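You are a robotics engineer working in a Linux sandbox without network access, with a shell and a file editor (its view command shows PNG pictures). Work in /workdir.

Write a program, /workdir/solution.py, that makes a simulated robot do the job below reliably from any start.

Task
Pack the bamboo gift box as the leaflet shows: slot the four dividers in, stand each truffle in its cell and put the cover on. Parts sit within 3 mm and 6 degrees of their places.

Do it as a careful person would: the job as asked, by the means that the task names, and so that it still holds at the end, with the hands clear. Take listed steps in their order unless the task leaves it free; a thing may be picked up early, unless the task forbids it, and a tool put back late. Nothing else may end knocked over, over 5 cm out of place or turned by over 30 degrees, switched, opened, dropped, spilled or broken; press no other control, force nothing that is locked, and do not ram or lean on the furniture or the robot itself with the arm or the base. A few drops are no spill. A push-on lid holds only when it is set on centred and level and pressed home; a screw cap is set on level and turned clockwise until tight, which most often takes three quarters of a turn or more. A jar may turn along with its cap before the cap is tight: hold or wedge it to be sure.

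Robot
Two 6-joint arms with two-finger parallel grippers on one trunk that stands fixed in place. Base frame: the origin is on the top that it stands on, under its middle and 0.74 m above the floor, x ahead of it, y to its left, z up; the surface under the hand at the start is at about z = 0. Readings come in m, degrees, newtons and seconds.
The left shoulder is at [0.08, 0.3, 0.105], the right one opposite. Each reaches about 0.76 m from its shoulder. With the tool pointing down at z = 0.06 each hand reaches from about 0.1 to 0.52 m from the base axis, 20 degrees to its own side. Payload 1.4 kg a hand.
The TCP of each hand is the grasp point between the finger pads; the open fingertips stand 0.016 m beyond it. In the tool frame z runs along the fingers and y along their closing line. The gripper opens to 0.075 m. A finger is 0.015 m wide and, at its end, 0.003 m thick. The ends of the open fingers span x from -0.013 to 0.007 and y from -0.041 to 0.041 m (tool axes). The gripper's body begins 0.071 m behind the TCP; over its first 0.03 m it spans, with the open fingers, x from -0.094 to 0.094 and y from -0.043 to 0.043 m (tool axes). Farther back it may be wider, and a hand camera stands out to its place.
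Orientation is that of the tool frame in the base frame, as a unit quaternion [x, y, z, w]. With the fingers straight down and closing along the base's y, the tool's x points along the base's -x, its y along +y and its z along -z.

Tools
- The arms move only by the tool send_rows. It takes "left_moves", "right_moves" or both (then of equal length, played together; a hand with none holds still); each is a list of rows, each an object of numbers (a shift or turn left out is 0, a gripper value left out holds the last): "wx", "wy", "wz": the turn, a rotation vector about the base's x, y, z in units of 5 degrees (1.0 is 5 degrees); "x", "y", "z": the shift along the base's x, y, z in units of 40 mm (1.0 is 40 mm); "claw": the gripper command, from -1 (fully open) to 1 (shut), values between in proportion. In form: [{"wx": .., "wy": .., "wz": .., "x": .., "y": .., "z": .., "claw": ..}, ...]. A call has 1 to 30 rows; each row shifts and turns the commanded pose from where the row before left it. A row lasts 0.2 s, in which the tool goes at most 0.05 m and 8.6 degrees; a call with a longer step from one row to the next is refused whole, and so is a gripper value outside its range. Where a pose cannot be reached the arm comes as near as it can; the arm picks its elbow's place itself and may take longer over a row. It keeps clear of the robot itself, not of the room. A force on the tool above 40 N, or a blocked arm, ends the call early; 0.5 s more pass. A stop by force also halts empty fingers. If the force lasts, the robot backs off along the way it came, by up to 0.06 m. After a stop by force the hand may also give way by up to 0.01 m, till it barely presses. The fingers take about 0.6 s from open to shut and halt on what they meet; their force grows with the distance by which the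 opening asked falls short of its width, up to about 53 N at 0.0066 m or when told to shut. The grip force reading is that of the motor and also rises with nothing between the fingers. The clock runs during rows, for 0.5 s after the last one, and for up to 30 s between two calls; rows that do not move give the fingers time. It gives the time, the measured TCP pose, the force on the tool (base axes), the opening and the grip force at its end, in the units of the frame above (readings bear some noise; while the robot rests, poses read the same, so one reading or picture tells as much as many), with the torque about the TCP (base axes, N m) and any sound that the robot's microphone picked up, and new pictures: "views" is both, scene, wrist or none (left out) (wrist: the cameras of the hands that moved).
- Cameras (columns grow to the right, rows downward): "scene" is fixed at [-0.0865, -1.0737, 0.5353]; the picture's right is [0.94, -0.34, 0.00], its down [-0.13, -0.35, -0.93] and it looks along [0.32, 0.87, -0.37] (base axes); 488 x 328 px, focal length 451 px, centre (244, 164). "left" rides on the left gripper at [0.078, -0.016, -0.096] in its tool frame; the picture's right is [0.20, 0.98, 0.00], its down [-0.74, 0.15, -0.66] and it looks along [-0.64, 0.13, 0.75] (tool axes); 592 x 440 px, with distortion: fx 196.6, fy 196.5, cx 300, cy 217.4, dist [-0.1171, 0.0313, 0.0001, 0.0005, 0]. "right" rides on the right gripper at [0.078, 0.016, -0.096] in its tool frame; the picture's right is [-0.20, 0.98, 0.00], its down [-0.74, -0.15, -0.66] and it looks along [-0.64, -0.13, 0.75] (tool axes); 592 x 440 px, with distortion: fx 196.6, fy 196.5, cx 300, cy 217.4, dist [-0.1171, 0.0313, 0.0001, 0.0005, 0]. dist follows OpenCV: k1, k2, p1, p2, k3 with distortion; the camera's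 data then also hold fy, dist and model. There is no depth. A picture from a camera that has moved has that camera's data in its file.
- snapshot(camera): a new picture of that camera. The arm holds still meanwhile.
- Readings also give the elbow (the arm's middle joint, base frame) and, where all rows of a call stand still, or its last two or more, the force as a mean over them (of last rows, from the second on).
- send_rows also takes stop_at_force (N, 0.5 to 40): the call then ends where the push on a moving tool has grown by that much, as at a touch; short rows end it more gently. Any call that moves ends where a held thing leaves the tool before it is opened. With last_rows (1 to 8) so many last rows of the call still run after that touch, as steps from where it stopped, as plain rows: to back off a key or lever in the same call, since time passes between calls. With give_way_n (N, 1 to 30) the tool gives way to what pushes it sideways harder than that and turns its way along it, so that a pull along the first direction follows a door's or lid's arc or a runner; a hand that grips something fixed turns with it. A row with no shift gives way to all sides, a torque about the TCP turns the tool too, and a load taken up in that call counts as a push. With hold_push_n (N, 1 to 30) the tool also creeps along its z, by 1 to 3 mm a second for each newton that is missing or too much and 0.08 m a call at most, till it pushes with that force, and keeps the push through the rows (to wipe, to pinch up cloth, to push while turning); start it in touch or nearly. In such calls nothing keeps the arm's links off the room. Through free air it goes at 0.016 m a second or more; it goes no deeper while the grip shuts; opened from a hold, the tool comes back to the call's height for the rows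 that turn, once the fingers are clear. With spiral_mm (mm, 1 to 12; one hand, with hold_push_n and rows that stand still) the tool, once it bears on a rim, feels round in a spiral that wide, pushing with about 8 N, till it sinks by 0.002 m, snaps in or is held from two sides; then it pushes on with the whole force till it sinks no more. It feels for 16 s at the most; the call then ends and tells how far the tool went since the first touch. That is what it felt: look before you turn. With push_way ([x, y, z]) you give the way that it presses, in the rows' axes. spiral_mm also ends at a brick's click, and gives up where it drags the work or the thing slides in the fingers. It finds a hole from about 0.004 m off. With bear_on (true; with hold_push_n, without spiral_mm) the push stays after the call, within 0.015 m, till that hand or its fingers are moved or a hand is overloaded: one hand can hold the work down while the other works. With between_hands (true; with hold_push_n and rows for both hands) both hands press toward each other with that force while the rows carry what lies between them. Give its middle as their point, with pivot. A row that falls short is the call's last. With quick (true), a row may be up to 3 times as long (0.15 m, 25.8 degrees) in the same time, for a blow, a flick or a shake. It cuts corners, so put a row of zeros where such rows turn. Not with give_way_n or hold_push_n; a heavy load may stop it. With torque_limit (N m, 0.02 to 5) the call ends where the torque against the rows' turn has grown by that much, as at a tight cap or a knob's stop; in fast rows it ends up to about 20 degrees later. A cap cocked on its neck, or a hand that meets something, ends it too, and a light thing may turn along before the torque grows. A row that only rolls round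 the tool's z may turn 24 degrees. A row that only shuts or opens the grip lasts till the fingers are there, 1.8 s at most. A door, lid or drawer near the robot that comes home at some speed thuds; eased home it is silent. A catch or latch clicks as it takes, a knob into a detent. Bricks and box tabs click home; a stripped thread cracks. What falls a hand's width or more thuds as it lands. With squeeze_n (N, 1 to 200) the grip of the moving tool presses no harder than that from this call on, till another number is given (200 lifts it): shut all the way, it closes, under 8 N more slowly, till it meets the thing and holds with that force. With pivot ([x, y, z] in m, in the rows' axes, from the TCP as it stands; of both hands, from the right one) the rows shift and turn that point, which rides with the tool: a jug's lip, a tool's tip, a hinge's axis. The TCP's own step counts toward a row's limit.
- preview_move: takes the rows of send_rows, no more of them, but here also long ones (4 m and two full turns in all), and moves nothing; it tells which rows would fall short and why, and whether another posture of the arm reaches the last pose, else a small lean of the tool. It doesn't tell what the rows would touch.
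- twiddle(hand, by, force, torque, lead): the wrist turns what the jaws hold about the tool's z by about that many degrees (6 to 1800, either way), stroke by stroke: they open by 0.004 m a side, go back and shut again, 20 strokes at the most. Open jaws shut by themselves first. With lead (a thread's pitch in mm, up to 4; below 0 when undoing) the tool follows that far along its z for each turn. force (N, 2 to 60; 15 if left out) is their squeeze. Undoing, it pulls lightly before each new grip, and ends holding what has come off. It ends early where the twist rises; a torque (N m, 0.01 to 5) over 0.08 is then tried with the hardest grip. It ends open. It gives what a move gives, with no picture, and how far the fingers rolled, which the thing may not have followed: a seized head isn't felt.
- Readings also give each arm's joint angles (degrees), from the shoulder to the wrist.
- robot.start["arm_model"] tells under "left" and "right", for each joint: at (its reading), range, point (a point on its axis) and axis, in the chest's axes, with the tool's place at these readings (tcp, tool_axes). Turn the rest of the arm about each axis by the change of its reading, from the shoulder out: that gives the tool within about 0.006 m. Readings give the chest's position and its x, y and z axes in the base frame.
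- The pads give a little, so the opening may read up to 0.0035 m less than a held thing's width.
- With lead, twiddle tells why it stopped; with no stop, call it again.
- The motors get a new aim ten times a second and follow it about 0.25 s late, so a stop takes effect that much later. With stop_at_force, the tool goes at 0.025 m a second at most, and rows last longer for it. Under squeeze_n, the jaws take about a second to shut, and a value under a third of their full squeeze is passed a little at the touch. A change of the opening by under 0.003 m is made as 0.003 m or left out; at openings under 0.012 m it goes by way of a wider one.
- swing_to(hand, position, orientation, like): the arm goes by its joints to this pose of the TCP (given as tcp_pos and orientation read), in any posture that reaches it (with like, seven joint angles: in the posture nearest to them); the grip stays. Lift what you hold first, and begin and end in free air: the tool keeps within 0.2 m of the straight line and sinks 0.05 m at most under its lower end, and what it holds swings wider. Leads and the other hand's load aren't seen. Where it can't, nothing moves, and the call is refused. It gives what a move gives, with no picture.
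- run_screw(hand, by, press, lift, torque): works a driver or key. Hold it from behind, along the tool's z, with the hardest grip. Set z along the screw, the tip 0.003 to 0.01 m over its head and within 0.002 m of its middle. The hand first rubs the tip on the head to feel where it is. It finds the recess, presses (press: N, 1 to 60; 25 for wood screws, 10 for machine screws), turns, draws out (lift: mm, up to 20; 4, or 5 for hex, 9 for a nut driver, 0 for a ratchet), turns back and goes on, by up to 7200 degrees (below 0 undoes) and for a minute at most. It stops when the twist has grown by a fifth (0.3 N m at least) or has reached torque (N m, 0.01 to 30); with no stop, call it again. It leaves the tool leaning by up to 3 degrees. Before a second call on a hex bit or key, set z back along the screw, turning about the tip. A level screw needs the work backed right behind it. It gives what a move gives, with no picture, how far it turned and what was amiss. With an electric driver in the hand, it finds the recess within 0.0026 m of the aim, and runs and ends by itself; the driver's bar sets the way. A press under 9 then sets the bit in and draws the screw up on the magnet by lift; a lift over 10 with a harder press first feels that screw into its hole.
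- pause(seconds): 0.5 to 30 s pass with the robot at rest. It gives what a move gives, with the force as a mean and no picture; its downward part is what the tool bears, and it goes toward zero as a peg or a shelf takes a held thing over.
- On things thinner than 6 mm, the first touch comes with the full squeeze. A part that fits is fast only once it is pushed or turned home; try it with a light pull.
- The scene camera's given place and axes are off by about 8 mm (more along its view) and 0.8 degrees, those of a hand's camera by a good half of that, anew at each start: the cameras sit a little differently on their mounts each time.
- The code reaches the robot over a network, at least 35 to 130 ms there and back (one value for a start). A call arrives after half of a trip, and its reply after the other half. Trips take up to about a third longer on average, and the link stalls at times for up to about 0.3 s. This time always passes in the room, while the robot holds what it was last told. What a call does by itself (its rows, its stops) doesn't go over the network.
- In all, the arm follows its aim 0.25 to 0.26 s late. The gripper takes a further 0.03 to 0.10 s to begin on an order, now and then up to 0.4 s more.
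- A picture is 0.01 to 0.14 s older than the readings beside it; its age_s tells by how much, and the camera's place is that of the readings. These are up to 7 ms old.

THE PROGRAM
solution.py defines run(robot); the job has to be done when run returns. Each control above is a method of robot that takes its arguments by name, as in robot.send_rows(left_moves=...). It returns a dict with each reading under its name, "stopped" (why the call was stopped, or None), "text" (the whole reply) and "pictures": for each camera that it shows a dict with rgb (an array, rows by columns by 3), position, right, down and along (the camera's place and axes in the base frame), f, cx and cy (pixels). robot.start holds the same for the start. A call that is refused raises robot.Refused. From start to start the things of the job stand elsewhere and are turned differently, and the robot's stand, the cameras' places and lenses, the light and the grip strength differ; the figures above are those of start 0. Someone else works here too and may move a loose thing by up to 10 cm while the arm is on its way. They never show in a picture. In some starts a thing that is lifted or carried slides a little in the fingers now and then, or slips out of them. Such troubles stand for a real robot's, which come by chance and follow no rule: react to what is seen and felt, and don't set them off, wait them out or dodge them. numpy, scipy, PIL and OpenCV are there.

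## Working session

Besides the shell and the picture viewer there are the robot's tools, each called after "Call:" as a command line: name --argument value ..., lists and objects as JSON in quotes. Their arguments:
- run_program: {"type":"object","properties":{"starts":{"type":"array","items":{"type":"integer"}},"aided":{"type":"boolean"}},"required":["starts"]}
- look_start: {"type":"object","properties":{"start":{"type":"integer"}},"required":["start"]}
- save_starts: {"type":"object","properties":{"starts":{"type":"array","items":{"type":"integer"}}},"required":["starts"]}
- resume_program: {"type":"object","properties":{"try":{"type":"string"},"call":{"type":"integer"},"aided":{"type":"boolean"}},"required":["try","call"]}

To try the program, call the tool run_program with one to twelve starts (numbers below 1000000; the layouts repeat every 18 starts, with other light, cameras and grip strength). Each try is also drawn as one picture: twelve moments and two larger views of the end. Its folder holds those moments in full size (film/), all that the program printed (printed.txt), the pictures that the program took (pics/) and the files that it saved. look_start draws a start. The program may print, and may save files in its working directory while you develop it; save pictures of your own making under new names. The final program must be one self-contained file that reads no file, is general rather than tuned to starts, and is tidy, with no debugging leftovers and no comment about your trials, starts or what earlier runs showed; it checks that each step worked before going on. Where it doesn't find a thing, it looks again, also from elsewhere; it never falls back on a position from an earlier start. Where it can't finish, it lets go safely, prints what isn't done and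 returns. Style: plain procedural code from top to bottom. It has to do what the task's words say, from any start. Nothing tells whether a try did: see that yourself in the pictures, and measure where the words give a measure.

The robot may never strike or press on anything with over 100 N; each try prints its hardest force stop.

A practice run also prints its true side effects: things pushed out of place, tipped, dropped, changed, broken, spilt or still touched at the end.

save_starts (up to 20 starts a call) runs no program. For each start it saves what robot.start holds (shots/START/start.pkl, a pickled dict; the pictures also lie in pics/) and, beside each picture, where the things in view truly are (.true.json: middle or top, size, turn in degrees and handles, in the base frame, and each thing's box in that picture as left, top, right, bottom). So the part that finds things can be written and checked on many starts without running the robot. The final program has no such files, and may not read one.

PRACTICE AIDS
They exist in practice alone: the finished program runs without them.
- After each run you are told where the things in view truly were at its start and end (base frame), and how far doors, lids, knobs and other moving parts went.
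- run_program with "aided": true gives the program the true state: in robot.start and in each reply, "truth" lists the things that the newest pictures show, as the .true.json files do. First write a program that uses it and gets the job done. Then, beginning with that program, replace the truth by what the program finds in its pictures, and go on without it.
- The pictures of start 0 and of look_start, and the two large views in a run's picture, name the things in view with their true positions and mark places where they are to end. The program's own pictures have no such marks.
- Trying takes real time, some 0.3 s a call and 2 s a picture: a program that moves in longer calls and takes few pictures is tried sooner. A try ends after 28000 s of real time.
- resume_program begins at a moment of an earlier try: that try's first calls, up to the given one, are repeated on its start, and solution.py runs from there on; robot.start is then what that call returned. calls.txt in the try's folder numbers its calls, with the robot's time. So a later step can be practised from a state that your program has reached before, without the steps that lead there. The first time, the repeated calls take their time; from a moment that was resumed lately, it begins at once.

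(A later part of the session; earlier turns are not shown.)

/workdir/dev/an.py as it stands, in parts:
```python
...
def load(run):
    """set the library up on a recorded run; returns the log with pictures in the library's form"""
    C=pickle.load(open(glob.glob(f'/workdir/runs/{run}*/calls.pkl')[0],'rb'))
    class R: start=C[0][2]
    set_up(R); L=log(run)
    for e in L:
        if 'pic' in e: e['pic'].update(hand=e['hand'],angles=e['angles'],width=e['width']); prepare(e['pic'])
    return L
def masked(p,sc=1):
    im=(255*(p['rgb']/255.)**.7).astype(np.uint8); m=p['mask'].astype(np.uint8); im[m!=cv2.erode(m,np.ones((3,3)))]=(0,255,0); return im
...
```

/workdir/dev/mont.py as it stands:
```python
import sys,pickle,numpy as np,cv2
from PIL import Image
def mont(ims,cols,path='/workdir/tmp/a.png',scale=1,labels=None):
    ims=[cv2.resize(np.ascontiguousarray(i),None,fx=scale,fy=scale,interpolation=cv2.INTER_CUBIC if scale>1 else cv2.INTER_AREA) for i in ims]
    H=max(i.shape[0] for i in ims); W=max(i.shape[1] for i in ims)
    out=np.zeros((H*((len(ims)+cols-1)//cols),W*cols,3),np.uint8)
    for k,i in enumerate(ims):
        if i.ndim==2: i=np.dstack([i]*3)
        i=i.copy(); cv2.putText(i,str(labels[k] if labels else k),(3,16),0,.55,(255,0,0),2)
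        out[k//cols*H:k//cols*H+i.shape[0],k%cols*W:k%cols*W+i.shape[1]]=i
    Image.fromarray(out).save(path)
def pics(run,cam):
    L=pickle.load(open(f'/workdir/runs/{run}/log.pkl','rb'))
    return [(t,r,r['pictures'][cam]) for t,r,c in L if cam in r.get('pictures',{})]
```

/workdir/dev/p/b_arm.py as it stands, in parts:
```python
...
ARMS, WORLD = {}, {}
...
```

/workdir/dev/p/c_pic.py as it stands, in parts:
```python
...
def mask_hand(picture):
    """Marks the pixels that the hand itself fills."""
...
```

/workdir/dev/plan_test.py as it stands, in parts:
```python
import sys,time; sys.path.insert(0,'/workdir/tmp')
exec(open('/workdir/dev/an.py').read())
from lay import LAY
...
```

Call:
run_program --starts '[4,3,2]' --aided true

```text
start 4: the program ran to its end; ended at 398 s after 397 calls; force stops 0; side effects: none; picture: runs/013_start4/film.png
truly, at the start (base frame, m): bamboo gift box middle [0.323, 0.081, 0.013], turned -89.0 degrees; notched divider middle [0.225, 0.321, 0.021], turned -94.0 degrees; notched divider middle [0.261, 0.319, 0.021], turned -94.0 degrees; notched divider middle [0.297, 0.316, 0.021], turned -94.0 degrees; notched divider middle [0.333, 0.314, 0.021], turned -94.0 degrees; dark chocolate truffle middle [0.461, 0.044, 0.014], turned 67.0 degrees; dark chocolate truffle middle [0.404, -0.067, 0.014], turned -96.0 degrees; dark chocolate truffle middle [0.447, 0.149, 0.014], turned 149.0 degrees; dark chocolate truffle middle [0.159, 0.016, 0.014], turned 40.0 degrees; white chocolate truffle middle [0.213, -0.176, 0.02], turned -133.0 degrees; white chocolate truffle middle [0.309, -0.29, 0.02], turned -139.0 degrees; white chocolate truffle middle [0.343, -0.045, 0.014], turned -93.0 degrees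; pink chocolate truffle middle [0.47, -0.021, 0.014], turned -24.0 degrees; clear box cover middle [0.533, 0.431, 0.03], turned 179.0 degrees; divider stand middle [0.279, 0.318, 0.01], turned -94.0 degrees; slate board middle [0.278, -0.215, 0.003], turned -103.0 degrees
truly, at the end (base frame, m): bamboo gift box middle [0.323, 0.081, 0.013], turned -89.0 degrees; notched divider middle [0.323, 0.057, 0.017], turned -179.0 degrees; notched divider middle [0.323, 0.106, 0.017], turned -179.0 degrees; notched divider middle [0.348, 0.084, 0.028], turned 90.0 degrees; notched divider middle [0.299, 0.081, 0.017], turned 91.0 degrees; dark chocolate truffle middle [0.461, 0.044, 0.014], turned 67.0 degrees; dark chocolate truffle middle [0.274, 0.031, 0.022], turned 6.0 degrees; dark chocolate truffle middle [0.447, 0.149, 0.014], turned 149.0 degrees; dark chocolate truffle middle [0.159, 0.016, 0.014], turned 40.0 degrees; white chocolate truffle middle [0.333, 0.053, 0.039], turned 158.0 degrees; white chocolate truffle middle [0.309, -0.29, 0.02], turned -139.0 degrees; white chocolate truffle middle [0.343, -0.045, 0.014], turned -93.0 degrees; white chocolate truffle middle [0.327, 0.031, 0.022], turned 61.0 degrees; pink chocolate truffle middle [0.47, -0.021, 0.014], turned -24.0 degrees; clear box cover middle [0.533, 0.431, 0.03], turned 179.0 degrees; divider stand middle [0.284, 0.318, 0.01], turned -95.0 degrees
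Trouble: there is no way to take the white truffle
Trouble: there is no way to take the white truffle
Trouble: there is no way to take the white truffle
Trouble: there is no way to take the white truffle
Trouble: there is no way to take the white truffle
Trouble: there is no way to take the white truffle
GAVE UP there is no way to take the white truffle
done 4 1 None

start 3: the program ran to its end; ended at 829 s after 840 calls; force stops 0; side effects: none; picture: runs/013_start3/film.png
truly, at the start (base frame, m): bamboo gift box middle [0.354, -0.019, 0.013], turned -89.0 degrees; notched divider middle [0.231, 0.199, 0.021], turned -98.0 degrees; notched divider middle [0.267, 0.194, 0.021], turned -98.0 degrees; notched divider middle [0.302, 0.189, 0.021], turned -98.0 degrees; notched divider middle [0.338, 0.184, 0.021], turned -98.0 degrees; dark chocolate truffle middle [0.47, -0.234, 0.014], turned 48.0 degrees; dark chocolate truffle middle [0.189, 0.033, 0.014], turned 21.0 degrees; dark chocolate truffle middle [0.328, -0.381, 0.013], turned -160.0 degrees; dark chocolate truffle middle [0.282, -0.313, 0.02], turned 46.0 degrees; white chocolate truffle middle [0.125, 0.029, 0.014], turned -109.0 degrees; white chocolate truffle middle [0.16, -0.295, 0.014], turned 8.0 degrees; white chocolate truffle middle [0.409, -0.409, 0.014], turned 22.0 degrees; white chocolate truffle middle [0.199, -0.142, 0.014], turned 12.0 degrees; pink chocolate truffle middle [0.281, -0.257, 0.02], turned -131.0 degrees; clear box cover middle [0.569, 0.282, 0.03], turned -57.0 degrees; slate board middle [0.333, -0.27, 0.003], turned -90.0 degrees
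truly, at the end (base frame, m): bamboo gift box middle [0.355, 0.005, 0.013], turned -98.0 degrees; notched divider middle [0.352, -0.019, 0.017], turned -8.0 degrees; notched divider middle [0.359, 0.03, 0.017], turned -8.0 degrees; notched divider middle [0.379, 0.002, 0.017], turned -98.0 degrees; notched divider middle [0.331, 0.009, 0.017], turned -98.0 degrees; dark chocolate truffle middle [0.315, 0.061, 0.022], turned 71.0 degrees; dark chocolate truffle middle [0.371, -0.311, 0.019], turned -86.0 degrees; dark chocolate truffle middle [0.3, -0.038, 0.022], turned 38.0 degrees; white chocolate truffle middle [0.348, -0.043, 0.022], turned -108.0 degrees; white chocolate truffle middle [0.164, -0.292, 0.013], turned 57.0 degrees; white chocolate truffle middle [0.308, 0.023, 0.021], turned 127.0 degrees; white chocolate truffle middle [0.199, -0.142, 0.014], turned 12.0 degrees; pink chocolate truffle middle [0.356, 0.005, 0.022], turned -97.0 degrees; clear box cover middle [0.569, 0.282, 0.03], turned -57.0 degrees; divider stand middle [0.292, 0.19, 0.01], turned -100.0 degrees; slate board middle [0.333, -0.27, 0.003], turned -90.0 degrees
Trouble: the right hand doesn't get to its place at the box
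Trouble: a white truffle isn't where it was
Trouble: there is no way to take the white truffle
Trouble: there is no way to take the white truffle
Trouble: there is no way to take the white truffle
Trouble: there is no way to take the white truffle
GAVE UP there is no way to take the white truffle
done 4 5 None

start 2: the program ran to its end; ended at 771 s after 830 calls; force stops 1, the hardest at 40 N; side effects: cb dark0 broken; cb white2 broken; cb pink0 broken; picture: runs/013_start2/film.png
truly, at the start (base frame, m): bamboo gift box middle [0.253, 0.01, 0.013], turned -162.0 degrees; notched divider middle [0.239, 0.218, 0.021], turned -89.0 degrees; notched divider middle [0.275, 0.219, 0.021], turned -89.0 degrees; notched divider middle [0.311, 0.22, 0.021], turned -89.0 degrees; notched divider middle [0.347, 0.221, 0.021], turned -89.0 degrees; dark chocolate truffle middle [0.142, -0.233, 0.014], turned -42.0 degrees; dark chocolate truffle middle [0.334, -0.264, 0.02], turned 66.0 degrees; dark chocolate truffle middle [0.262, -0.326, 0.017], turned 124.0 degrees; dark chocolate truffle middle [0.142, -0.293, 0.014], turned 25.0 degrees; white chocolate truffle middle [0.415, -0.195, 0.02], turned 169.0 degrees; white chocolate truffle middle [0.488, -0.22, 0.014], turned 118.0 degrees; white chocolate truffle middle [0.203, -0.269, 0.014], turned 88.0 degrees; white chocolate truffle middle [0.445, 0.07, 0.014], turned 163.0 degrees; pink chocolate truffle middle [0.44, 0.021, 0.014], turned 107.0 degrees; clear box cover middle [0.567, 0.283, 0.03], turned 81.0 degrees; slate board middle [0.333, -0.22, 0.003], turned -90.0 degrees
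truly, at the end (base frame, m): bamboo gift box middle [0.252, 0.012, 0.013], turned -163.0 degrees; notched divider middle [0.26, -0.012, 0.017], turned 17.0 degrees; notched divider middle [0.245, 0.036, 0.017], turned 17.0 degrees; notched divider middle [0.276, 0.019, 0.017], turned -73.0 degrees; notched divider middle [0.229, 0.005, 0.017], turned -73.0 degrees; dark chocolate truffle middle [0.194, 0.004, 0.017], turned -33.0 degrees; dark chocolate truffle middle [0.188, 0.059, 0.036], turned -172.0 degrees; dark chocolate truffle middle [0.22, -0.049, 0.022], turned 137.0 degrees; dark chocolate truffle middle [0.196, 0.036, 0.022], turned 152.0 degrees; white chocolate truffle middle [0.408, -0.195, 0.02], turned 167.0 degrees; white chocolate truffle middle [0.478, -0.24, 0.014], turned 95.0 degrees; white chocolate truffle middle [0.218, -0.009, 0.018], turned 106.0 degrees; white chocolate truffle middle [0.445, 0.072, 0.014], turned 166.0 degrees; pink chocolate truffle middle [0.253, 0.013, 0.022], turned -42.0 degrees; clear box cover middle [0.567, 0.283, 0.03], turned 81.0 degrees; slate board middle [0.333, -0.22, 0.003], turned -90.0 degrees
Trouble: the right hand has no proper hold
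Trouble: a white truffle isn't where it was
Trouble: the box is not to be seen
Trouble: the left hand doesn't get to a truffle
Trouble: the left hand met something
Trouble: there is no way to take the white truffle
GAVE UP there is no way to take the white truffle
done 4 1 None
```

```bash
cd /workdir; grep -n -v "track n" runs/013_start4/trace.txt | sed -n '48,130p' | cut -c1-150
```

```text
79:t115.5 c92 put_divider left x1 to [250.8 318.1  48.8] miss [-0.3 -0.7  0.5 -0.   0.1  0.1] F[0.0, -0.4, -2.5] w2.2  
80:t116.9 c93 rise left x1 to [250.1 317.9  90. ] miss [ 0.2  0.  -0.2 -0.1  0.1  0.1] F[0.4, 0.1, -2.6] w2.2  
81:t120.8 c95 travel left x1 to [308.4 106.2  90. ] miss [-1.8  2.3  0.2 -0.4 -0.   0.1] F[-3.4, 2.4, -1.4] w2.2  
83:t122.2 c97 close_in left x1 to [308.2 105.7  70. ] miss [-0.4 -0.4  0.9 -0.2  0.2  0.2] F[-0.8, -0.8, 1.3] w2.2  
85:t123.4 c99 close_in left x1 to [309.2 106.4  57. ] miss [ 0.7  0.2  0.9 -0.2 -0.1 -0. ] F[-1.1, -0.1, 1.4] w2.2  
87:t125.5 c102 close_in left x2 to [309.4 106.6  57. ] miss [-0.4  0.4 -0.  -0.  -0.2 -0. ] F[-1.2, 1.0, -0.2] w2.2  
89:t129.5 c107 close_in left x4 to [308.9 106.3  50.5] miss [ 0.2  0.3 -0.1  0.   0.   0.1] F[-0.6, 0.4, 0.3] w2.2  
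91:t130.9 c109 slot_in left x1 to [308.6 106.   43. ] miss [ 0.9  0.1  0.4 -0.   0.2  0.1] F[0.1, 0.2, 1.7] w2.2  
93:t132.3 c111 slot_in left x1 to [308.6 105.9  36. ] miss [ 0.7 -0.1  0.2 -0.2  0.2  0.2] F[-1.3, 0.0, 1.6] w2.2  
95:t133.7 c113 slot_in left x1 to [308.7 105.9  30. ] miss [ 0.4  0.8  0.8 -0.1 -0.   0. ] F[-0.4, 0.4, 1.6] w2.2  
97:t135.2 c115 grip left 16 -> 15.1 force 0.1
98:t136.8 c116 put_divider left x1 to [309.1 105.3  50.3] miss [-0.9 -0.1 -2.6  0.2 -0.6  0. ] F[0.2, 0.6, -3.0] w15.1  
100:t138.4 c118 rise left x1 to [308.4 105.4  90. ] miss [-0.4 -0.2 -0.4  0.2  0.  -0. ] F[0.2, 0.8, -1.5] w15.1  
101:t140.8 c119 travel left x1 to [268.6 319.4 120. ] miss [-0.5 -0.6  0.4  0.5 -0.2  0. ] F[4.2, 0.4, 1.6] w15.1  
103:t144.7 c121 travel left x1 to [286.5 315.4  90. ] miss [ 0.9  0.2  0.3 -0.2  0.1 -0.3] F[4.6, 0.8, 2.3] w15.1  
104:t145.8 c122 grip left 20 -> 19.1 force 0.1
105:t147.2 c123 close_in left x1 to [286.5 315.4  56. ] miss [ 0.6 -0.3 -0.2 -0.1  0.1  0.1] F[-0.9, 0.0, 0.3] w19.1  
107:t148.9 c125 close_in left x1 to [286.8 315.6  34. ] miss [ 0.2  0.2 -0.2  0.1 -0.  -0.2] F[-0.6, 0.3, 1.9] w19.1  
109:t150.2 c127 grip left 0 -> 2.2 force 53.9
110:t151.6 c129 put_divider left x1 to [287.3 316.2  47.8] miss [ 0.8 -0.9 -0.5  0.2  0.   0.3] F[0.5, -0.4, -2.9] w2.2  
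111:t153.0 c130 rise left x1 to [286.4 317.1  90. ] miss [ 0.1  0.7  0.1 -0.2  0.  -0.1] F[-0.1, 0.1, -2.1] w2.2  
112:t160.3 c133 travel left x2 to [335.7  84.7  90. ] miss [ 0.2  1.6 -0.9 -0.3  0.2  0. ] F[-3.8, 4.2, -1.3] w2.2  
114:t161.8 c135 close_in left x1 to [335.6  84.8  70. ] miss [0.2 0.1 0.9 0.1 0.2 0.1] F[0.1, -0.1, 2.4] w2.2  
116:t163.0 c137 close_in left x1 to [336.1  84.9  57. ] miss [ 0.3 -0.4  1.   0.   0.2 -0. ] F[0.1, 0.2, 2.3] w2.2  
118:t165.1 c140 close_in left x2 to [336.4  85.1  57. ] miss [-0.   1.  -0.9 -0.1 -0.  -0.1] F[-2.3, 1.0, -1.6] w2.2  
120:t166.3 c142 close_in left x1 to [336.4  85.4  57. ] miss [ 0.8  0.2  1.1 -0.1  0.2 -0.1] F[-4.1, 3.3, 0.2] w2.2  
122:t167.6 c144 close_in left x1 to [336.5  85.8  57. ] miss [ 0.5 -0.4 -0.4  0.   0.1  0. ] F[-0.1, -2.8, 2.3] w2.2  
124:t170.7 c148 close_in left x3 to [336.7  85.8  50.5] miss [ 0.3  0.1 -0.5 -0.   0.  -0. ] F[-3.4, 3.2, 0.4] w2.2  
126:t171.9 c150 close_in left x1 to [336.6  86.   50.5] miss [ 0.4 -0.3 -0.4  0.1  0.   0. ] F[-2.9, 2.6, -1.4] w2.2  
128:t173.1 c152 close_in left x1 to [336.6  86.1  50.5] miss [ 0.5 -0.3 -0.4  0.1  0.   0. ] F[-2.9, 2.0, -0.5] w2.2  
130:t174.3 c154 close_in left x1 to [336.7  86.2  50.5] miss [-0.5 -0.3 -0.1 -0.1 -0.1  0.1] F[-2.9, 2.4, -2.1] w2.2  
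132:t175.7 c156 slot_in left x1 to [336.8  86.3  43. ] miss [-1.   0.3  0.7 -0.2 -0.2  0.1] F[1.1, -3.5, 5.5] w2.2  
134:t177.4 c158 slot_in left x1 to [336.8  86.1  36. ] miss [-1.5  0.6  3.5 -0.1 -0.5 -0. ] F[-0.1, -1.7, 8.5] w2.2  
136:t179.0 c160 slot_in left x1 to [336.7  86.   30. ] miss [-2.   1.   7.8  0.4 -0.4 -0. ] F[-0.8, -1.1, 22.1] w2.2  
138:t180.2 c162 grip left 16 -> 15.1 force 0.0
139:t181.7 c163 put_divider left x1 to [337.2  85.9  50.5] miss [-2.1  0.7 -5.9 -0.3 -0.5  0.2] F[0.2, -1.0, -1.8] w15.1  
141:t183.4 c165 rise left x1 to [336.4  88.2  90. ] miss [-0.5  0.6 -3.6 -0.4 -0.1  0. ] F[-0.5, -1.3, -2.7] w15.1  
142:t187.3 c166 travel left x1 to [269.  319.9 120. ] miss [-1.9 -1.4  0.9  0.  -0.1 -0.3] F[3.0, 0.8, 0.8] w15.1  
144:t191.1 c168 travel left x1 to [323.  312.9  90. ] miss [ 0.6  0.9 -0.2 -0.4 -0.1  0. ] F[0.7, -0.3, 1.3] w15.1  
145:t192.2 c169 grip left 20 -> 19.4 force 0.1
146:t193.7 c170 close_in left x1 to [323.  312.9  56. ] miss [-0.4 -0.6 -0.7 -0.  -0.1 -0.1] F[-3.5, -0.5, -0.6] w19.4  
148:t195.4 c172 close_in left x1 to [323.5 312.8  34. ] miss [-0.3  0.3  0.2  0.  -0.  -0. ] F[0.4, -0.5, 2.5] w19.4  
150:t196.7 c174 grip left 0 -> 2.2 force 54.2
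151:t198.1 c176 put_divider left x1 to [324.3 312.6  48.8] miss [ 0.2 -0.3 -0.1  0.2 -0.1  0.1] F[1.1, -0.5, -2.7] w2.2  
152:t199.4 c177 rise left x1 to [323.9 312.8  90. ] miss [ 1.2  0.2 -0.  -0.2 -0.   0.3] F[0.1, -0.7, -1.9] w2.2  
153:t206.9 c180 travel left x2 to [287.7  85.6  90. ] miss [ 0.5  2.7 -0.7 -0.4 -0.4  0. ] F[2.5, -2.7, -0.4] w2.2  
155:t208.4 c182 close_in left x1 to [286.8  84.6  70. ] miss [ 0.4 -0.  -0.   0.2  0.   0. ] F[0.1, 0.3, 1.5] w2.2  
157:t210.6 c185 close_in left x2 to [287.1  84.4  57. ] miss [ 0.7  0.3  0.1  0.1  0.2 -0.2] F[0.3, -0.5, 1.6] w2.2  
159:t211.9 c187 close_in left x1 to [286.9  84.6  57. ] miss [ 0.9 -0.1  0.2  0.2  0.1 -0.2] F[-0.3, -0.1, 0.2] w2.2  
161:t213.1 c189 close_in left x1 to [286.9  84.8  57. ] miss [ 0.2  0.1 -0.1  0.  -0.  -0.2] F[-0.8, 0.4, -1.0] w2.2  
163:t215.3 c192 close_in left x2 to [286.9  85.   50.5] miss [ 0.3 -0.4  0.3  0.1 -0.   0. ] F[1.1, -0.6, 1.0] w2.2  
165:t217.5 c195 close_in left x2 to [286.8  84.4  50.5] miss [ 0.5 -0.3  0.8 -0.  -0.   0.1] F[1.1, -0.6, 1.5] w2.2  
167:t219.7 c198 close_in left x2 to [286.7  84.1  50.5] miss [-0.3  0.5 -0.3  0.1 -0.1  0. ] F[0.7, 0.4, -2.3] w2.2  
169:t221.1 c200 slot_in left x1 to [286.4  83.9  43. ] miss [-0.4 -0.7  0.2 -0.   0.1  0.1] F[-0.4, -0.1, 0.5] w2.2  
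171:t222.8 c202 slot_in left x1 to [286.6  84.   36. ] miss [ 0.4  0.3  0.7 -0.1 -0.1 -0. ] F[0.6, 1.4, 1.7] w2.2  
173:t224.2 c204 slot_in left x1 to [286.7  84.   30. ] miss [-0.1 -0.   0.6 -0.1 -0.   0.2] F[0.0, 0.0, 3.1] w2.2  
175:t225.7 c206 grip left 16 -> 15.1 force 0.1
176:t227.2 c207 put_divider left x1 to [286.7  83.6  49.2] miss [ 0.2  0.5 -1.9 -0.  -0.   0. ] F[0.2, -0.5, -2.2] w15.1  
178:t229.3 c209 rise left x1 to [286.3  83.3  90. ] miss [ 0.4  0.2 -0.7 -0.2  0.  -0.1] F[0.3, 0.4, -1.4] w15.1  
179:t234.8 c210 park left x1 to [220.6 491.6 120. ] miss [-1.2 -2.4 -1.1  0.2  0.2 -0.2] F[3.1, 3.2, 0.9] w15.1  
180:t237.1 c213 travel right x1 to [ 289.1 -286.7   92. ] miss [-1.6 -0.3  0.2  0.4 -0.5 -0.1] F[3.3, 0.3, 2.0] w74.9  
181:t238.2 c214 grip right 42 -> 41.0 force 0.0
182:t239.4 c215 pick_truffle right x1 to [ 297.  -289.3   70. ] miss [ 0.3 -0.7  0.3  0.1 -0.1 -0.3] F[-1.1, 1.2, 0.5] w41.0  
183:   see_again white pic83 None
184:>>> Trouble: there is no way to take the white truffle
185:t242.0 c217 rise right x1 to [ 297.7 -288.6   90. ] miss [-0.1 -0.8 -0.7  0.1  0.1 -0.1] F[0.5, 0.5, -1.6] w41.0  
186:t244.9 c220 travel right x1 to [ 209.3 -240.7  103.9] miss [-1.3  0.6  1.6 -0.3  0.1 -0.3] F[1.8, -0.9, 1.0] w41.0  
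187:t245.9 c221 grip right 42 -> 41.0 force 0.1
188:t247.1 c222 pick_truffle right x1 to [ 209.3 -240.7   80.9] miss [-0.2  0.7  1.1 -0.3 -0.  -0.1] F[0.6, -0.2, 1.3] w41.0  
189:   see_again white pic84 [ 209.9 -237.9   20. ] d[-0.8  2.3 -1.4] tilt 0 s2.01
190:t248.9 c226 pick_truffle right x1 to [ 208.5 -238.3   67.5] miss [-0.2  0.5 -0.1  0.2 -0.   0.2] F[0.9, 0.8, 1.8] w41.0  
191:   see_again white pic85 [ 209.9 -238.2   20.9] d[-0.  -0.3  0.9] tilt 0 s1.98
192:t251.8 c229 pick_truffle right x2 to [ 208.4 -238.6   33.4] miss [ 0.3 -0.9 -0.2  0.1  0.2  0. ] F[2.6, 1.6, 0.6] w41.0  
193:   see_again white pic86 [ 210.3 -238.4   20.2] d[ 0.4 -0.3 -0.7] tilt 0 s1.93
194:t254.0 c231 grip right 0 -> 25.6 force 2.0
195:t255.6 c233 pick_truffle right x1 to [ 208.4 -238.7   68.2] miss [-1.1  0.4  0.1  0.1 -0.2  0. ] F[-0.5, 0.5, -3.2] w25.6  
196:t256.8 c234 rise right x1 to [ 207.5 -239.5   90. ] miss [-0.4 -0.6  0.2 -0.   0.   0.2] F[-0.6, -0.7, -1.9] w25.6  
197:t259.5 c235 travel right x1 to [310.   32.1  90. ] miss [ 2.3 -1.   0.2  0.3  0.   0.4] F[-4.3, -5.3, -3.0] w25.6  
199:t263.9 c240 close_in right x4 to [311.   29.7  62.8] miss [ 0.9 -0.6 -0.1 -0.1  0.1  0. ] F[4.7, 5.7, 0.3] w25.6  
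201:t267.6 c244 close_in right x3 to [311.9  30.5  44.8] miss [-0.7  0.6  1.5 -0.2 -0.   0. ] F[-5.6, -5.9, -1.4] w25.6  
203:t268.8 c246 close_in right x1 to [311.4  29.9  44.8] miss [-0.3  0.5 -0.1  0.   0.2 -0.1] F[1.5, 1.4, 1.8] w25.6  
205:t272.1 c250 close_in right x3 to [311.4  29.8  44.8] miss [-0.6  0.   0.6  0.1  0.1 -0.1] F[-5.0, -4.7, -1.4] w25.6  
207:t277.5 c256 close_in right x5 to [311.2  29.6  36.8] miss [ 0.2 -0.7  0.5  0.2 -0.   0. ] F[-0.6, 0.0, 2.0] w25.6  
```

View /workdir/runs/013_start4/film.png

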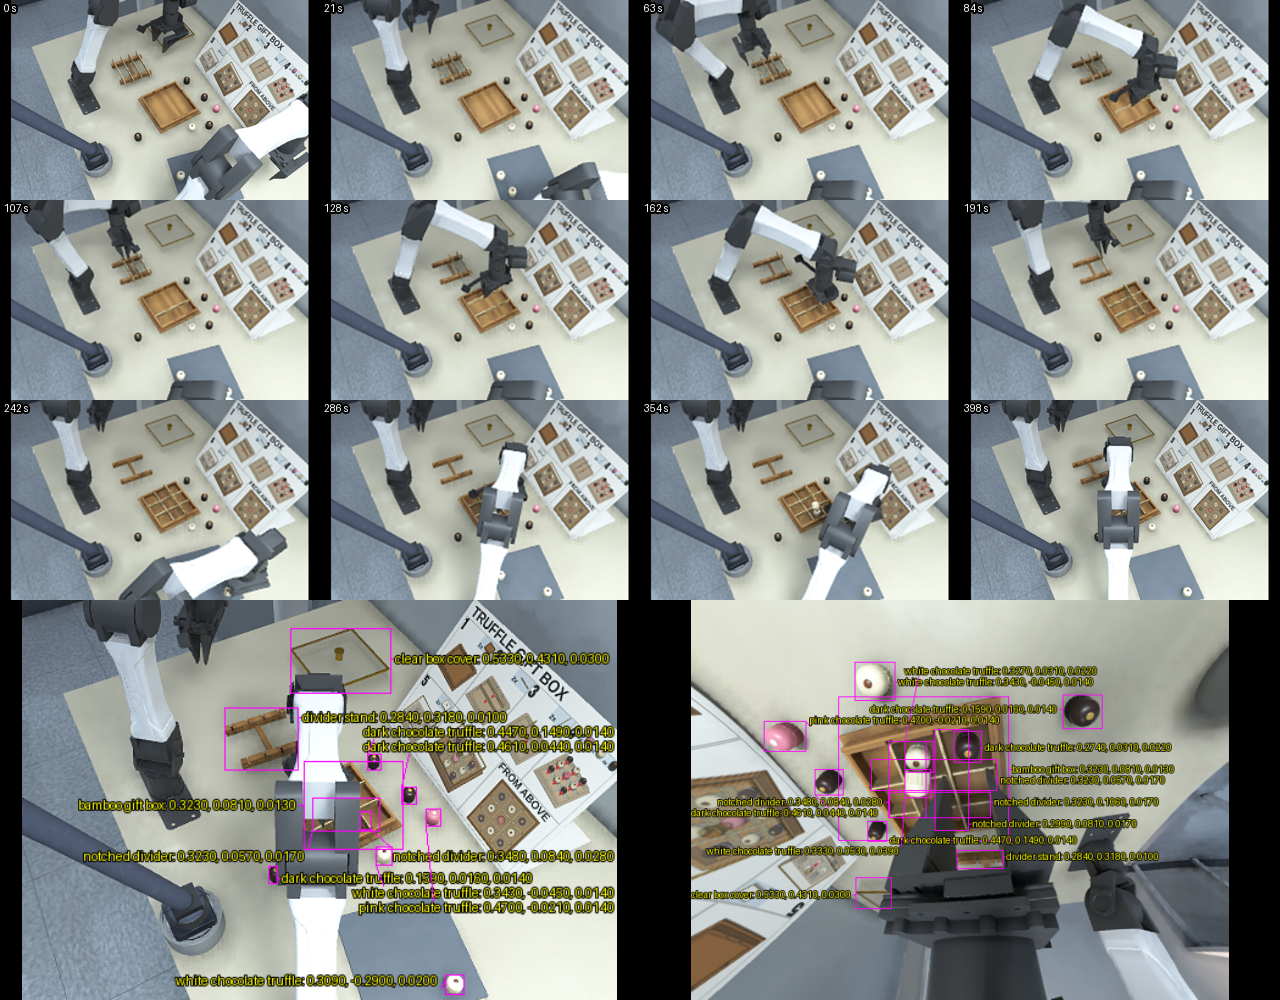

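```bash
cd /workdir; cat > tmp/tr.sh <<'E'
#!/bin/sh
# compact trace: RUN from to
grep -v "track n" /workdir/runs/$1/trace.txt | awk -v a=$2 -v b=$3 '/^t[0-9]/{t=substr($1,2)+0} t>=a&&t<=b' | sed -E 's/miss \[ *([-0-9.]+) +([-0-9.]+) +([-0-9.]+)[^]]*\]/m\1,\2,\3/; s/F\[[^,]*,[^,]*, /Fz/; s/ +/ /g; s/(left|right) x/x/' | cut -c1-120
E
chmod +x tmp/tr.sh; tmp/tr.sh 013_start4 277 400 | grep -v "close_in\|rise\|travel" | head -70; cat > tmp/v.py <<'E'
exec(open('/workdir/dev/an.py').read())
L=load(sys.argv[1]); ims=[]
for k in map(int,sys.argv[2:]):
    e=L[k]; p=e['pic']; WORLD['state']=e['state']; ARMS[e['hand']]['eye']=e['eye']; mask_hand(p)
    im=cv2.resize(masked(p)[70:290,170:430],None,fx=2,fy=2,interpolation=cv2.INTER_CUBIC); cv2.putText(im,f"{k} {e['tag']} t{e['time']}",(4,14),0,.5,(255,0,0)); ims.append(im)
while len(ims)%3: ims.append(ims[0]*0)
cv2.imwrite('/workdir/tmp/m.png',np.vstack([np.hstack(ims[i:i+3]) for i in range(0,len(ims),3)])[...,::-1])
E
```

```text
t283.9 c266 grip right 32 -> 31.3 force 0.1
 see_in_cell white pic98 None
t285.9 c268 set_in_cell x1 to [312.2 30. 65.1] m-0.7,0.6,-2.7 Fz-1.8] w31.3 
t292.5 c274 grip right 42 -> 41.4 force 0.0
t293.7 c275 pick_truffle x1 to [ 204.8 -191.4 68.4] m-1.1,-0.7,0.6 Fz1.6] w41.4 
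 see_again white pic100 [ 203.6 -181.7 22.7] d[-6.1 -8.5 9.9] tilt 0 s1.93
t298.6 c281 grip right 42 -> 41.4 force 0.0
t299.8 c282 pick_truffle x1 to [ 202.6 -182.8 82.2] m-0.8,-0.5,0.5 Fz1.8] w41.4 
 see_again white pic101 [ 205. -181.9 21.7] d[ 1.4 -0.2 -1. ] tilt 0 s2.00
t301.6 c286 pick_truffle x1 to [ 203.9 -182.9 69.2] m0.8,0.5,-0. Fz1.4] w41.4 
 see_again white pic102 [ 205.3 -182.1 21.5] d[ 0.2 -0.3 -0.1] tilt 0 s1.98
t304.4 c289 pick_truffle x2 to [ 204.2 -183.1 34. ] m0.5,-0.5,0.1 Fz-1.3] w41.4 
 see_again white pic103 [ 204.6 -182.4 22.5] d[-0.7 -0.3 1. ] tilt 0 s2.00
t306.5 c291 grip right 0 -> 24.5 force 5.0
t308.1 c293 pick_truffle x1 to [ 203.6 -183.3 69.2] m-0.1,0.4,-0.6 Fz-2.6] w24.5 
t337.5 c327 grip right 32 -> 31.7 force 0.0
 see_in_cell white pic115 None
t339.5 c329 set_in_cell x1 to [310.1 31. 60.6] m0.4,0.,-4.9 Fz-2.8] w31.7 
t343.9 c335 grip right 42 -> 41.8 force 0.0
t345.0 c336 pick_truffle x1 to [394.8 -66.1 72.9] m0.9,0.3,-1.5 Fz1.7] w41.8 
 see_again dark pic117 [391.9 -66.8 13.8] d[-4.4 -0.6 0.5] tilt 0 s2.00
t347.8 c341 pick_truffle x2 to [390.4 -66.5 61.3] m-0.1,0.3,-0.4 Fz-1.6] w41.8 
 see_again dark pic118 [392.6 -67.4 13.4] d[ 0.7 -0.5 -0.5] tilt 0 s1.92
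t353.6 c347 pick_truffle x5 to [391.1 -67.1 25.9] m-0.3,0.,-0.7 Fz0.6] w41.8 
 see_again dark pic119 [392.1 -67.7 13.3] d[-0.5 -0.3 -0.1] tilt 0 s1.77
t355.8 c349 grip right 0 -> 24.5 force 4.3
t357.4 c351 pick_truffle x1 to [390.4 -66.5 59.7] m-0.4,-0.3,-2.1 Fz-3.0] w24.5 
t374.9 c369 grip right 32 -> 31.7 force 0.1
 see_in_cell dark pic127 [263.3 31.8 21.9] d[ 1.5 1.4 -0.1] tilt 0 s1.75
t376.2 c371 set_in_cell x1 to [263.4 28.6 34.7] m0.8,0.1,1.8 Fz-1.2] w31.7 
t377.6 c372 grip right 0 -> 25.2 force 2.5
t384.9 c381 grip right 32 -> 31.0 force 0.0
 see_in_cell dark pic130 [263.4 31.2 22. ] d[ 1.7 0.9 -0. ] tilt 0 s1.74
t386.2 c383 set_in_cell x1 to [263.3 28.2 38.5] m-0.2,0.5,0.7 Fz-1.0] w31.0 
t387.8 c384 grip right 0 -> 23.8 force 7.8
t394.3 c393 grip right 32 -> 31.0 force 0.1
 see_in_cell dark pic134 [260.6 29.9 22. ] d[-0.1 -0.9 0. ] tilt 0 s1.82
t396.2 c395 set_in_cell x1 to [261.7 29.5 69. ] m0.5,0.4,-2.3 Fz-2.3] w31.0 
>>> Trouble: there is no way to take the white truffle
>>> Trouble: there is no way to take the white truffle
>>> Trouble: there is no way to take the white truffle
>>> Trouble: there is no way to take the white truffle
>>> Trouble: there is no way to take the white truffle
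>>> GAVE UP there is no way to take the white truffle
>>> done 4 1 None
```

```bash
cd /workdir; python tmp/v.py 013_start4 83 86 87 98 127 130
```

```text
(no output)
```

View /workdir/tmp/m.png

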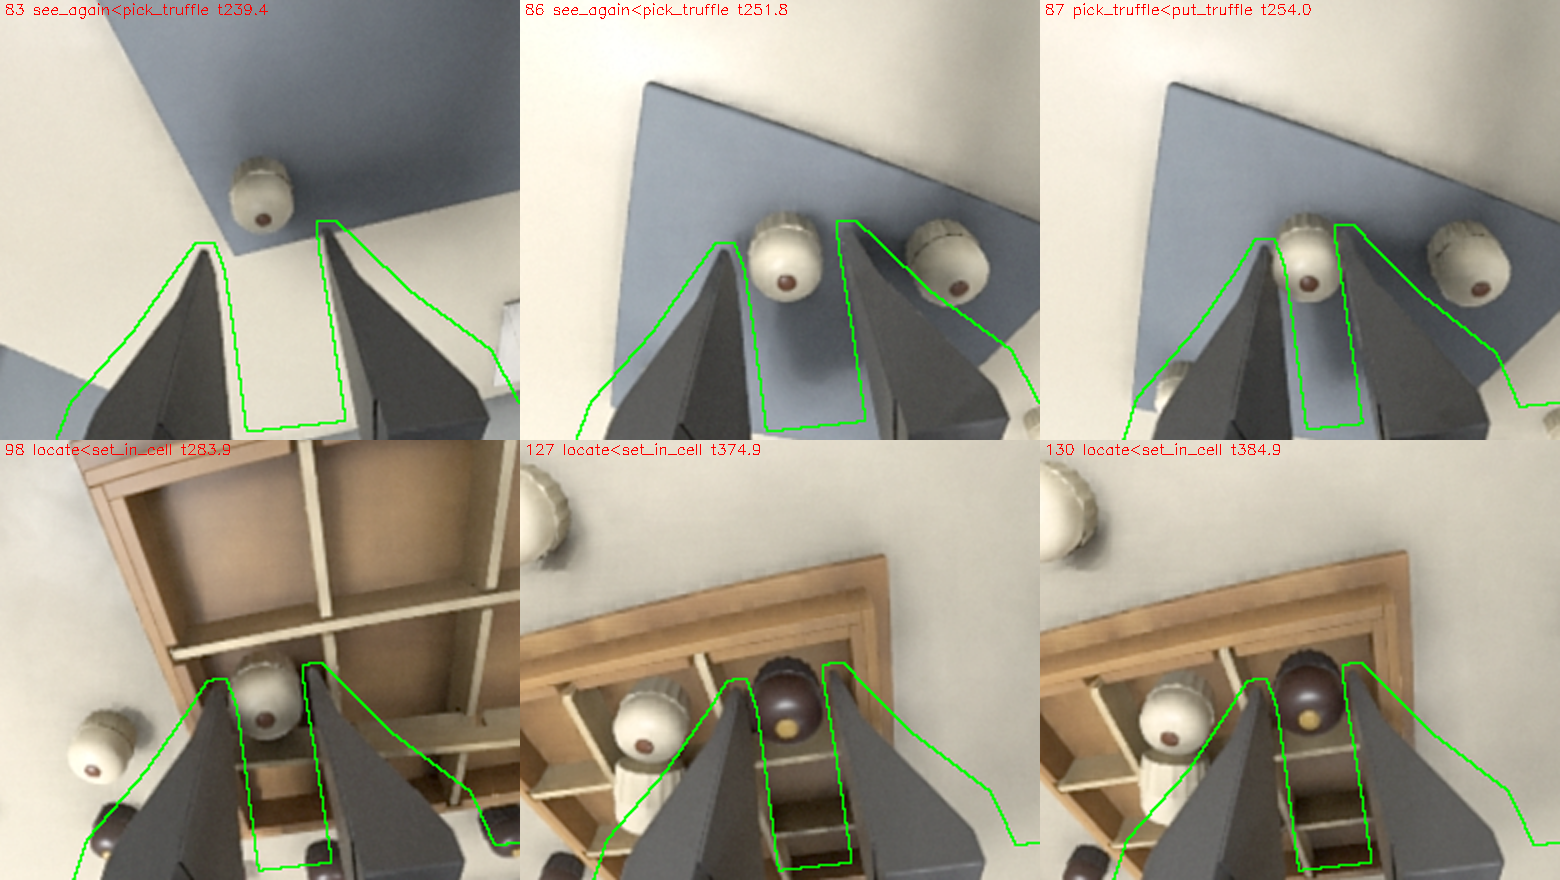

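```bash
cd /workdir; tmp/tr.sh 013_start2 200 800 | grep  "grip.* 0 \|see_\|>>>\|stop\|OOR\|force on" | sed 's/see_again/sa/; s/see_in_cell/cell/' | cut -c1-110 | head -90
```

```text
 sa dark pic74 [ 267. -324.2 19.5] d[-3.4 2.8 5.4] tilt 12 s1.77
 sa dark pic75 [ 265.9 -327.3 15. ] d[-1.1 -3.1 -4.5] tilt 20 s1.72
 sa dark pic76 [ 265.8 -326.9 14.6] d[-0.1 0.4 -0.5] tilt 19 s1.71
 sa dark pic77 [ 266.4 -327.4 14.3] d[ 0.7 -0.5 -0.3] tilt 38 s1.29
t224.5 c204 grip right 0 -> 22.4 force 5.6
 cell dark pic86 [224. -46.2 22. ] d[-2.1 4.6 0. ] tilt 0 s1.68
t251.9 c234 grip right 0 -> 22.6 force 5.2
 cell dark pic89 [225.8 -51.8 22. ] d[-0.9 -0.7 0. ] tilt 0 s1.70
 sa dark pic91 [ 144.9 -293.2 17.4] d[-3.8 0.1 1.6] tilt 0 s2.05
 sa dark pic92 [ 144.7 -293.5 16.9] d[-0.2 -0.3 -0.5] tilt 0 s2.04
 sa dark pic93 [ 145.9 -293.5 14.8] d[ 1.1 0. -2.1] tilt 0 s1.71
t278.7 c341 grip right 0 -> 23.9 force 6.5
 cell dark pic101 [194.3 44.3 22. ] d[-1. 2.2 -0. ] tilt 0 s1.64
t304.5 c366 grip right 0 -> 24.5 force 3.3
 cell dark pic103 [194.1 43.6 22. ] d[-0.9 1.7 0. ] tilt 0 s1.68
t312.7 c375 grip right 0 -> 21.7 force 16.2
 cell dark pic106 [196.1 43.9 21.9] d[ 1.3 1.4 -0.1] tilt 0 s1.60
t322.3 c386 grip right 0 -> 21.9 force 4.4
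 cell dark pic109 [195.7 41.1 21.9] d[ 0.7 -1.1 -0.1] tilt 13 s1.61
 sa white pic111 [ 207. -268.6 15.6] d[-4.6 -0.5 6. ] tilt 0 s1.55
 sa white pic112 [ 206.5 -268.5 16.5] d[-0.5 0.1 0.9] tilt 0 s1.60
 sa white pic113 [ 206.6 -268.4 15.5] d[ 0.1 0.1 -0.9] tilt 0 s1.68
t342.9 c410 grip right 0 -> 24.1 force 5.7
 cell white pic119 None
 sa dark pic121 [ 341.2 -265.3 20.9] d[ 3.7 -2.7 5.6] tilt 0 s2.06
 sa dark pic122 [ 339.3 -262.7 18.5] d[-1.9 2.6 -2.4] tilt 0 s1.98
 sa dark pic123 [ 338.3 -262.5 19. ] d[-1. 0.2 0.5] tilt 0 s1.96
 sa dark pic124 [ 338.3 -262.7 18.5] d[ 0. -0.2 -0.5] tilt 0 s1.83
t384.1 c450 grip right 0 -> 24.2 force 4.9
 cell dark pic133 [203.2 38.9 22. ] d[ 9. -2.7 -0. ] tilt 35 s1.13
 sa dark pic135 [ 145.7 -232.6 14.7] d[-1.9 0.1 -1.7] tilt 0 s2.03
 sa dark pic136 [ 145.8 -232.4 14.7] d[ 0.1 0.2 -0. ] tilt 0 s2.00
 sa dark pic137 [ 145.9 -232.6 13.9] d[ 0.1 -0.2 -0.8] tilt 0 s1.83
t426.0 c497 grip right 0 -> 23.4 force 8.1
 cell dark pic150 [202.6 40.5 22. ] d[ 8.6 -3.3 -0. ] tilt 28 s1.21
 sa white pic152 [ 505.6 -213.8 4.4] d[ 8. 6.7 -10.7] tilt 13 s1.35
 sa white pic153 [ 505.3 -217.7 3.6] d[-0.2 -3.9 -0.8] tilt 10 s1.26
 sa white pic154 [ 503.1 -219.3 7.8] d[-2.2 -1.6 4.2] tilt 12 s1.48
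 sa white pic155 [ 502.2 -218.4 8.6] d[-0.9 0.9 0.8] tilt 12 s1.45
 sa white pic156 [ 507.2 -218.8 5.9] d[ 5. -0.3 -2.7] tilt 12 s1.52
 sa white pic157 [ 507.1 -220.3 3.9] d[-0.1 -1.6 -2. ] tilt 15 s1.59
 sa white pic158 [ 506.6 -221.3 2.6] d[-0.5 -1. -1.3] tilt 13 s1.57
t520.7 c594 grip right 0 -> 0.0 force 8.0
>>> Trouble: the right hand has no proper hold
 sa white pic159 None
>>> Trouble: a white truffle isn't where it was
 sa white pic160 [ 418.9 -192.2 21.6] d[-3.3 2.9 -1.2] tilt 0 s1.62
 sa white pic161 [ 418.2 -192.2 21.4] d[-0.7 -0.1 -0.1] tilt 0 s1.69
 sa white pic162 [ 418.3 -192.4 20.8] d[ 0.1 -0.1 -0.6] tilt 0 s1.64
t548.6 c622 grip right 0 -> 24.5 force 2.8
>>> Trouble: the box is not to be seen
 sa pink pic171 [446.8 22.5 13.6] d[ 0.1 0.1 -1.1] tilt 0 s2.06
 sa pink pic172 [445.9 22.1 14.6] d[-0.8 -0.5 1. ] tilt 0 s2.06
 sa pink pic173 [445.3 21.2 14.5] d[-0.7 -0.8 -0.1] tilt 0 s2.02
t607.3 c676 grip left 0 -> 21.9 force 15.5
 cell pink pic179 [257.1 13.4 22. ] d[0.4 1.7 0. ] tilt 12 s1.72
 sa white pic181 [449.3 70. 13.1] d[-3.7 -0.2 0.8] tilt 0 s1.45
 sa white pic182 [448.6 69.9 13.1] d[-0.8 -0.1 0. ] tilt 0 s1.43
 sa white pic183 [449. 78. 2.6] d[ 0.4 8.1 -10.5] tilt 13 s1.30
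 sa white pic184 [448.4 82. -0.5] d[-0.6 4. -3.1] tilt 18 s1.23
 sa white pic185 [448.8 72.4 10.8] d[ 0.4 -9.7 11.4] tilt 0 s1.51
>>> Trouble: the left hand doesn't get to a truffle
 sa white pic186 [448.6 70.4 13.4] d[-0.2 -2. 2.6] tilt 0 s1.44
 sa white pic187 [449.7 71.5 11.2] d[ 1.1 1.1 -2.2] tilt 0 s1.51
 sa white pic188 [449.4 70.6 13.1] d[-0.3 -0.9 1.9] tilt 0 s1.51
 sa white pic189 [448.8 70.9 12.2] d[-0.6 0.3 -0.9] tilt 0 s1.45
t672.8 c744 grip left 0 -> 23.6 force 5.3
t718.0 c791 close_in x1 to [209. 3.3 38.1] m5.,0.6,7.9 Fz15.3] w23.8 stopped in row 2 (left hand): the force o
>>> Trouble: the left hand met something
>>> Trouble: there is no way to take the white truffle
>>> GAVE UP there is no way to take the white truffle
>>> done 4 1 None
```

```bash
cd /workdir; tmp/tr.sh 013_start3 200 900 | grep  "grip.* 0 \|see_\|>>>\|stop\|OOR\|force on" | sed 's/see_again/sa/; s/see_in_cell/cell/' | cut -c1-110 | head -90
```

```text
 sa white pic82 [ 419. -409.5 14. ] d[-4.1 -2. 7.4] tilt 0 s1.39
 sa white pic83 [ 418.3 -410.3 15.5] d[-0.6 -0.8 1.5] tilt 0 s1.73
 sa white pic84 [ 419.2 -409.9 13.6] d[ 0.8 0.5 -2. ] tilt 0 s1.74
t245.6 c230 grip right 0 -> 24.0 force 5.2
 cell white pic93 [312.9 -19.8 21.9] d[ 1.3 -1. -0.1] tilt 13 s1.59
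 sa dark pic95 [ 333.1 -378.2 22.2] d[10. 2.5 -2.2] tilt 89 s1.48
 sa dark pic96 [ 332.8 -381.4 12.7] d[-0.4 -3.3 -9.6] tilt 81 s1.47
 sa dark pic97 [ 332.6 -381.5 12.3] d[-0.2 -0. -0.4] tilt 81 s1.49
 sa dark pic98 [ 333.3 -381.7 12.3] d[ 0.7 -0.3 0. ] tilt 83 s1.37
t286.2 c271 grip right 0 -> 23.5 force 6.2
 sa dark pic103 [200.4 -48.8 12.5] d[ 0.4 1.2 -1.5] tilt 90 s1.71
 sa dark pic104 [197.5 -51.5 12.7] d[-2.9 -2.8 0.2] tilt 91 s1.70
 sa dark pic105 [199. -52.5 12.8] d[ 1.5 -1. 0.1] tilt 91 s1.68
 sa dark pic106 [198.7 -51.9 14. ] d[-0.3 0.6 1.2] tilt 89 s1.41
t319.1 c305 grip right 0 -> 24.3 force 3.9
 sa dark pic111 None
 sa dark pic112 [160.1 -57. 14.1] d[ 0.6 0. -1.2] tilt 0 s2.01
 sa dark pic113 [159.6 -57.3 14.2] d[-0.5 -0.3 0.2] tilt 0 s2.00
 sa dark pic114 [160.5 -56.6 13.6] d[ 1. 0.7 -0.6] tilt 0 s1.88
t350.3 c340 grip right 0 -> 24.0 force 7.4
 cell dark pic123 [310.6 -68.5 22. ] d[-2.2 0.2 0. ] tilt 0 s1.66
t370.2 c363 grip right 0 -> 24.0 force 6.8
 cell dark pic129 [309.7 -68.8 22.1] d[-1.7 -0.9 0.1] tilt 0 s1.69
t382.9 c380 grip right 0 -> 24.8 force 3.6
 cell dark pic134 [315.9 -71.7 22.1] d[ 2.9 -2.4 0.1] tilt 0 s1.64
t394.6 c395 grip right 0 -> 25.0 force 2.5
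 cell dark pic137 [316.4 -67.4 22.1] d[4.9 0.9 0.1] tilt 0 s1.54
t402.2 c404 grip right 0 -> 23.5 force 6.6
 sa dark pic139 [ 290.5 -313.7 19.7] d[-1.8 0.6 1.7] tilt 0 s2.03
 sa dark pic140 [ 290.1 -312.6 19.8] d[-0.4 1.2 0.2] tilt 0 s2.02
 sa dark pic141 [ 290.2 -312.9 19.4] d[ 0.1 -0.3 -0.5] tilt 0 s1.95
t417.6 c421 grip right 0 -> 23.8 force 6.6
 cell dark pic147 [311.7 -71. 22.1] d[-1.1 -1.8 0.1] tilt 0 s1.63
t433.8 c438 grip right 0 -> 23.5 force 7.1
 cell dark pic149 [315.8 -69.2 22.1] d[3.3 0.3 0.1] tilt 0 s1.64
t439.7 c444 grip right 0 -> 23.2 force 7.0
 cell dark pic152 [310.1 -70.6 22. ] d[-1.9 -1.6 0. ] tilt 0 s1.52
t449.5 c455 grip right 0 -> 23.0 force 6.8
 cell dark pic156 [313.4 -70.4 22.1] d[ 0.4 -0.7 0.1] tilt 0 s1.58
 sa white pic158 [ 170.8 -297.2 8.6] d[ 0.8 -1. -8.2] tilt 0 s1.45
 sa white pic159 [ 164.9 -295.3 17. ] d[-5.9 1.8 8.4] tilt 0 s1.70
 sa white pic160 [ 165.7 -295.6 16.5] d[ 0.7 -0.3 -0.5] tilt 0 s1.76
 sa white pic161 [ 166.8 -295.8 14.6] d[ 1.1 -0.2 -1.9] tilt 0 s1.58
t473.0 c488 grip right 0 -> 23.2 force 17.0
>>> Trouble: the right hand doesn't get to its place at the box
 sa pink pic172 [ 286.4 -258.5 20.8] d[-3.9 0.1 0.9] tilt 0 s2.06
 sa pink pic173 [ 286.1 -259.5 21.3] d[-0.3 -1. 0.5] tilt 0 s2.06
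 sa pink pic174 [ 285. -259.9 21.7] d[-1.1 -0.4 0.4] tilt 0 s2.04
t535.3 c549 grip right 0 -> 25.0 force 2.3
 cell pink pic185 [362.7 2.8 22. ] d[0.5 0.6 0. ] tilt 12 s1.57
 sa dark pic187 [ 478.7 -237.2 14.1] d[-2.3 -2.9 0.2] tilt 0 s1.99
 sa dark pic188 [ 479.1 -239.2 14.6] d[ 0.4 -1.9 0.5] tilt 0 s1.99
 sa dark pic189 [ 477.9 -238.6 14.8] d[-1.2 0.5 0.2] tilt 0 s1.83
t585.2 c604 grip right 0 -> 23.8 force 7.4
 cell dark pic199 [403.9 -54. 22.1] d[0.4 0.3 0.1] tilt 0 s1.61
 sa white pic201 [ 212.6 -142.6 6.5] d[ 3. -2.7 -10.4] tilt 14 s1.49
 sa white pic202 [ 206.6 -145. 15. ] d[-6.1 -2.4 8.5] tilt 0 s1.41
 sa white pic203 [ 205.8 -146.4 15.6] d[-0.8 -1.5 0.6] tilt 0 s1.45
 sa white pic204 None
>>> Trouble: a white truffle isn't where it was
 sa white pic205 [135.3 26.7 10. ] d[ -0.8 -0.3 -10.5] tilt 0 s1.59
 sa white pic206 [133.5 24. 14.5] d[-1.7 -2.8 4.6] tilt 0 s1.52
 sa white pic207 [134.6 23.4 15.3] d[ 1. -0.6 0.7] tilt 0 s1.52
 sa white pic208 [135.1 23.7 15.1] d[ 0.5 0.3 -0.2] tilt 0 s1.59
t649.9 c673 grip right 0 -> 21.3 force 17.4
 cell white pic214 [357.2 -48.1 22. ] d[ 0. 0.2 -0. ] tilt 0 s1.67
 sa dark pic216 [197. 30.1 14.8] d[ 0.8 -4.7 2.1] tilt 0 s2.04
 sa dark pic217 [197.5 29.6 13.5] d[ 0.5 -0.5 -1.3] tilt 0 s2.02
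 sa dark pic218 [196.8 30.2 14.1] d[-0.7 0.6 0.6] tilt 0 s1.99
 sa dark pic219 [195.4 29.3 14. ] d[-1.4 -0.9 -0.1] tilt 0 s1.75
t693.5 c712 grip left 0 -> 24.0 force 6.8
 cell dark pic226 [322.7 55.7 22. ] d[ 1.2 -0.2 -0. ] tilt 0 s1.46
 sa pink pic242 [365.4 2.6 25.3] d[ 0.3 3.7 -1.9] tilt 0 s2.04
 sa pink pic243 [366.9 1.6 24.2] d[ 1.5 -0.9 -1. ] tilt 0 s2.03
 sa pink pic244 [367.9 3.7 25. ] d[1. 2. 0.8] tilt 0 s1.81
 sa pink pic245 [368.3 3.1 24.3] d[ 0.4 -0.6 -0.8] tilt 0 s2.01
 sa pink pic246 [368.6 3.8 24.8] d[0.3 0.8 0.6] tilt 0 s1.40
t779.0 c784 grip left 0 -> 24.8 force 4.0
 cell pink pic252 [364.7 -0.4 22.1] d[ 0.4 -2.2 0.1] tilt 0 s1.85
t796.6 c802 grip left 0 -> 25.3 force 2.8
 cell pink pic258 [365.2 -0.5 22. ] d[ 1.6 -1.6 0. ] tilt 0 s1.73
t814.8 c824 grip left 0 -> 24.8 force 3.4
 cell pink pic260 [363.4 2.1 22.1] d[-0. 0.7 0.1] tilt 0 s1.89
 sa white pic262 [324.7 10.2 3.6] d[ 5.9 -18.2 -11.4] tilt 13 s1.63
>>> Trouble: there is no way to take the white truffle
>>> Trouble: there is no way to take the white truffle
>>> Trouble: there is no way to take the white truffle
>>> Trouble: there is no way to take the white truffle
>>> GAVE UP there is no way to take the white truffle
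>>> done 4 5 None
```

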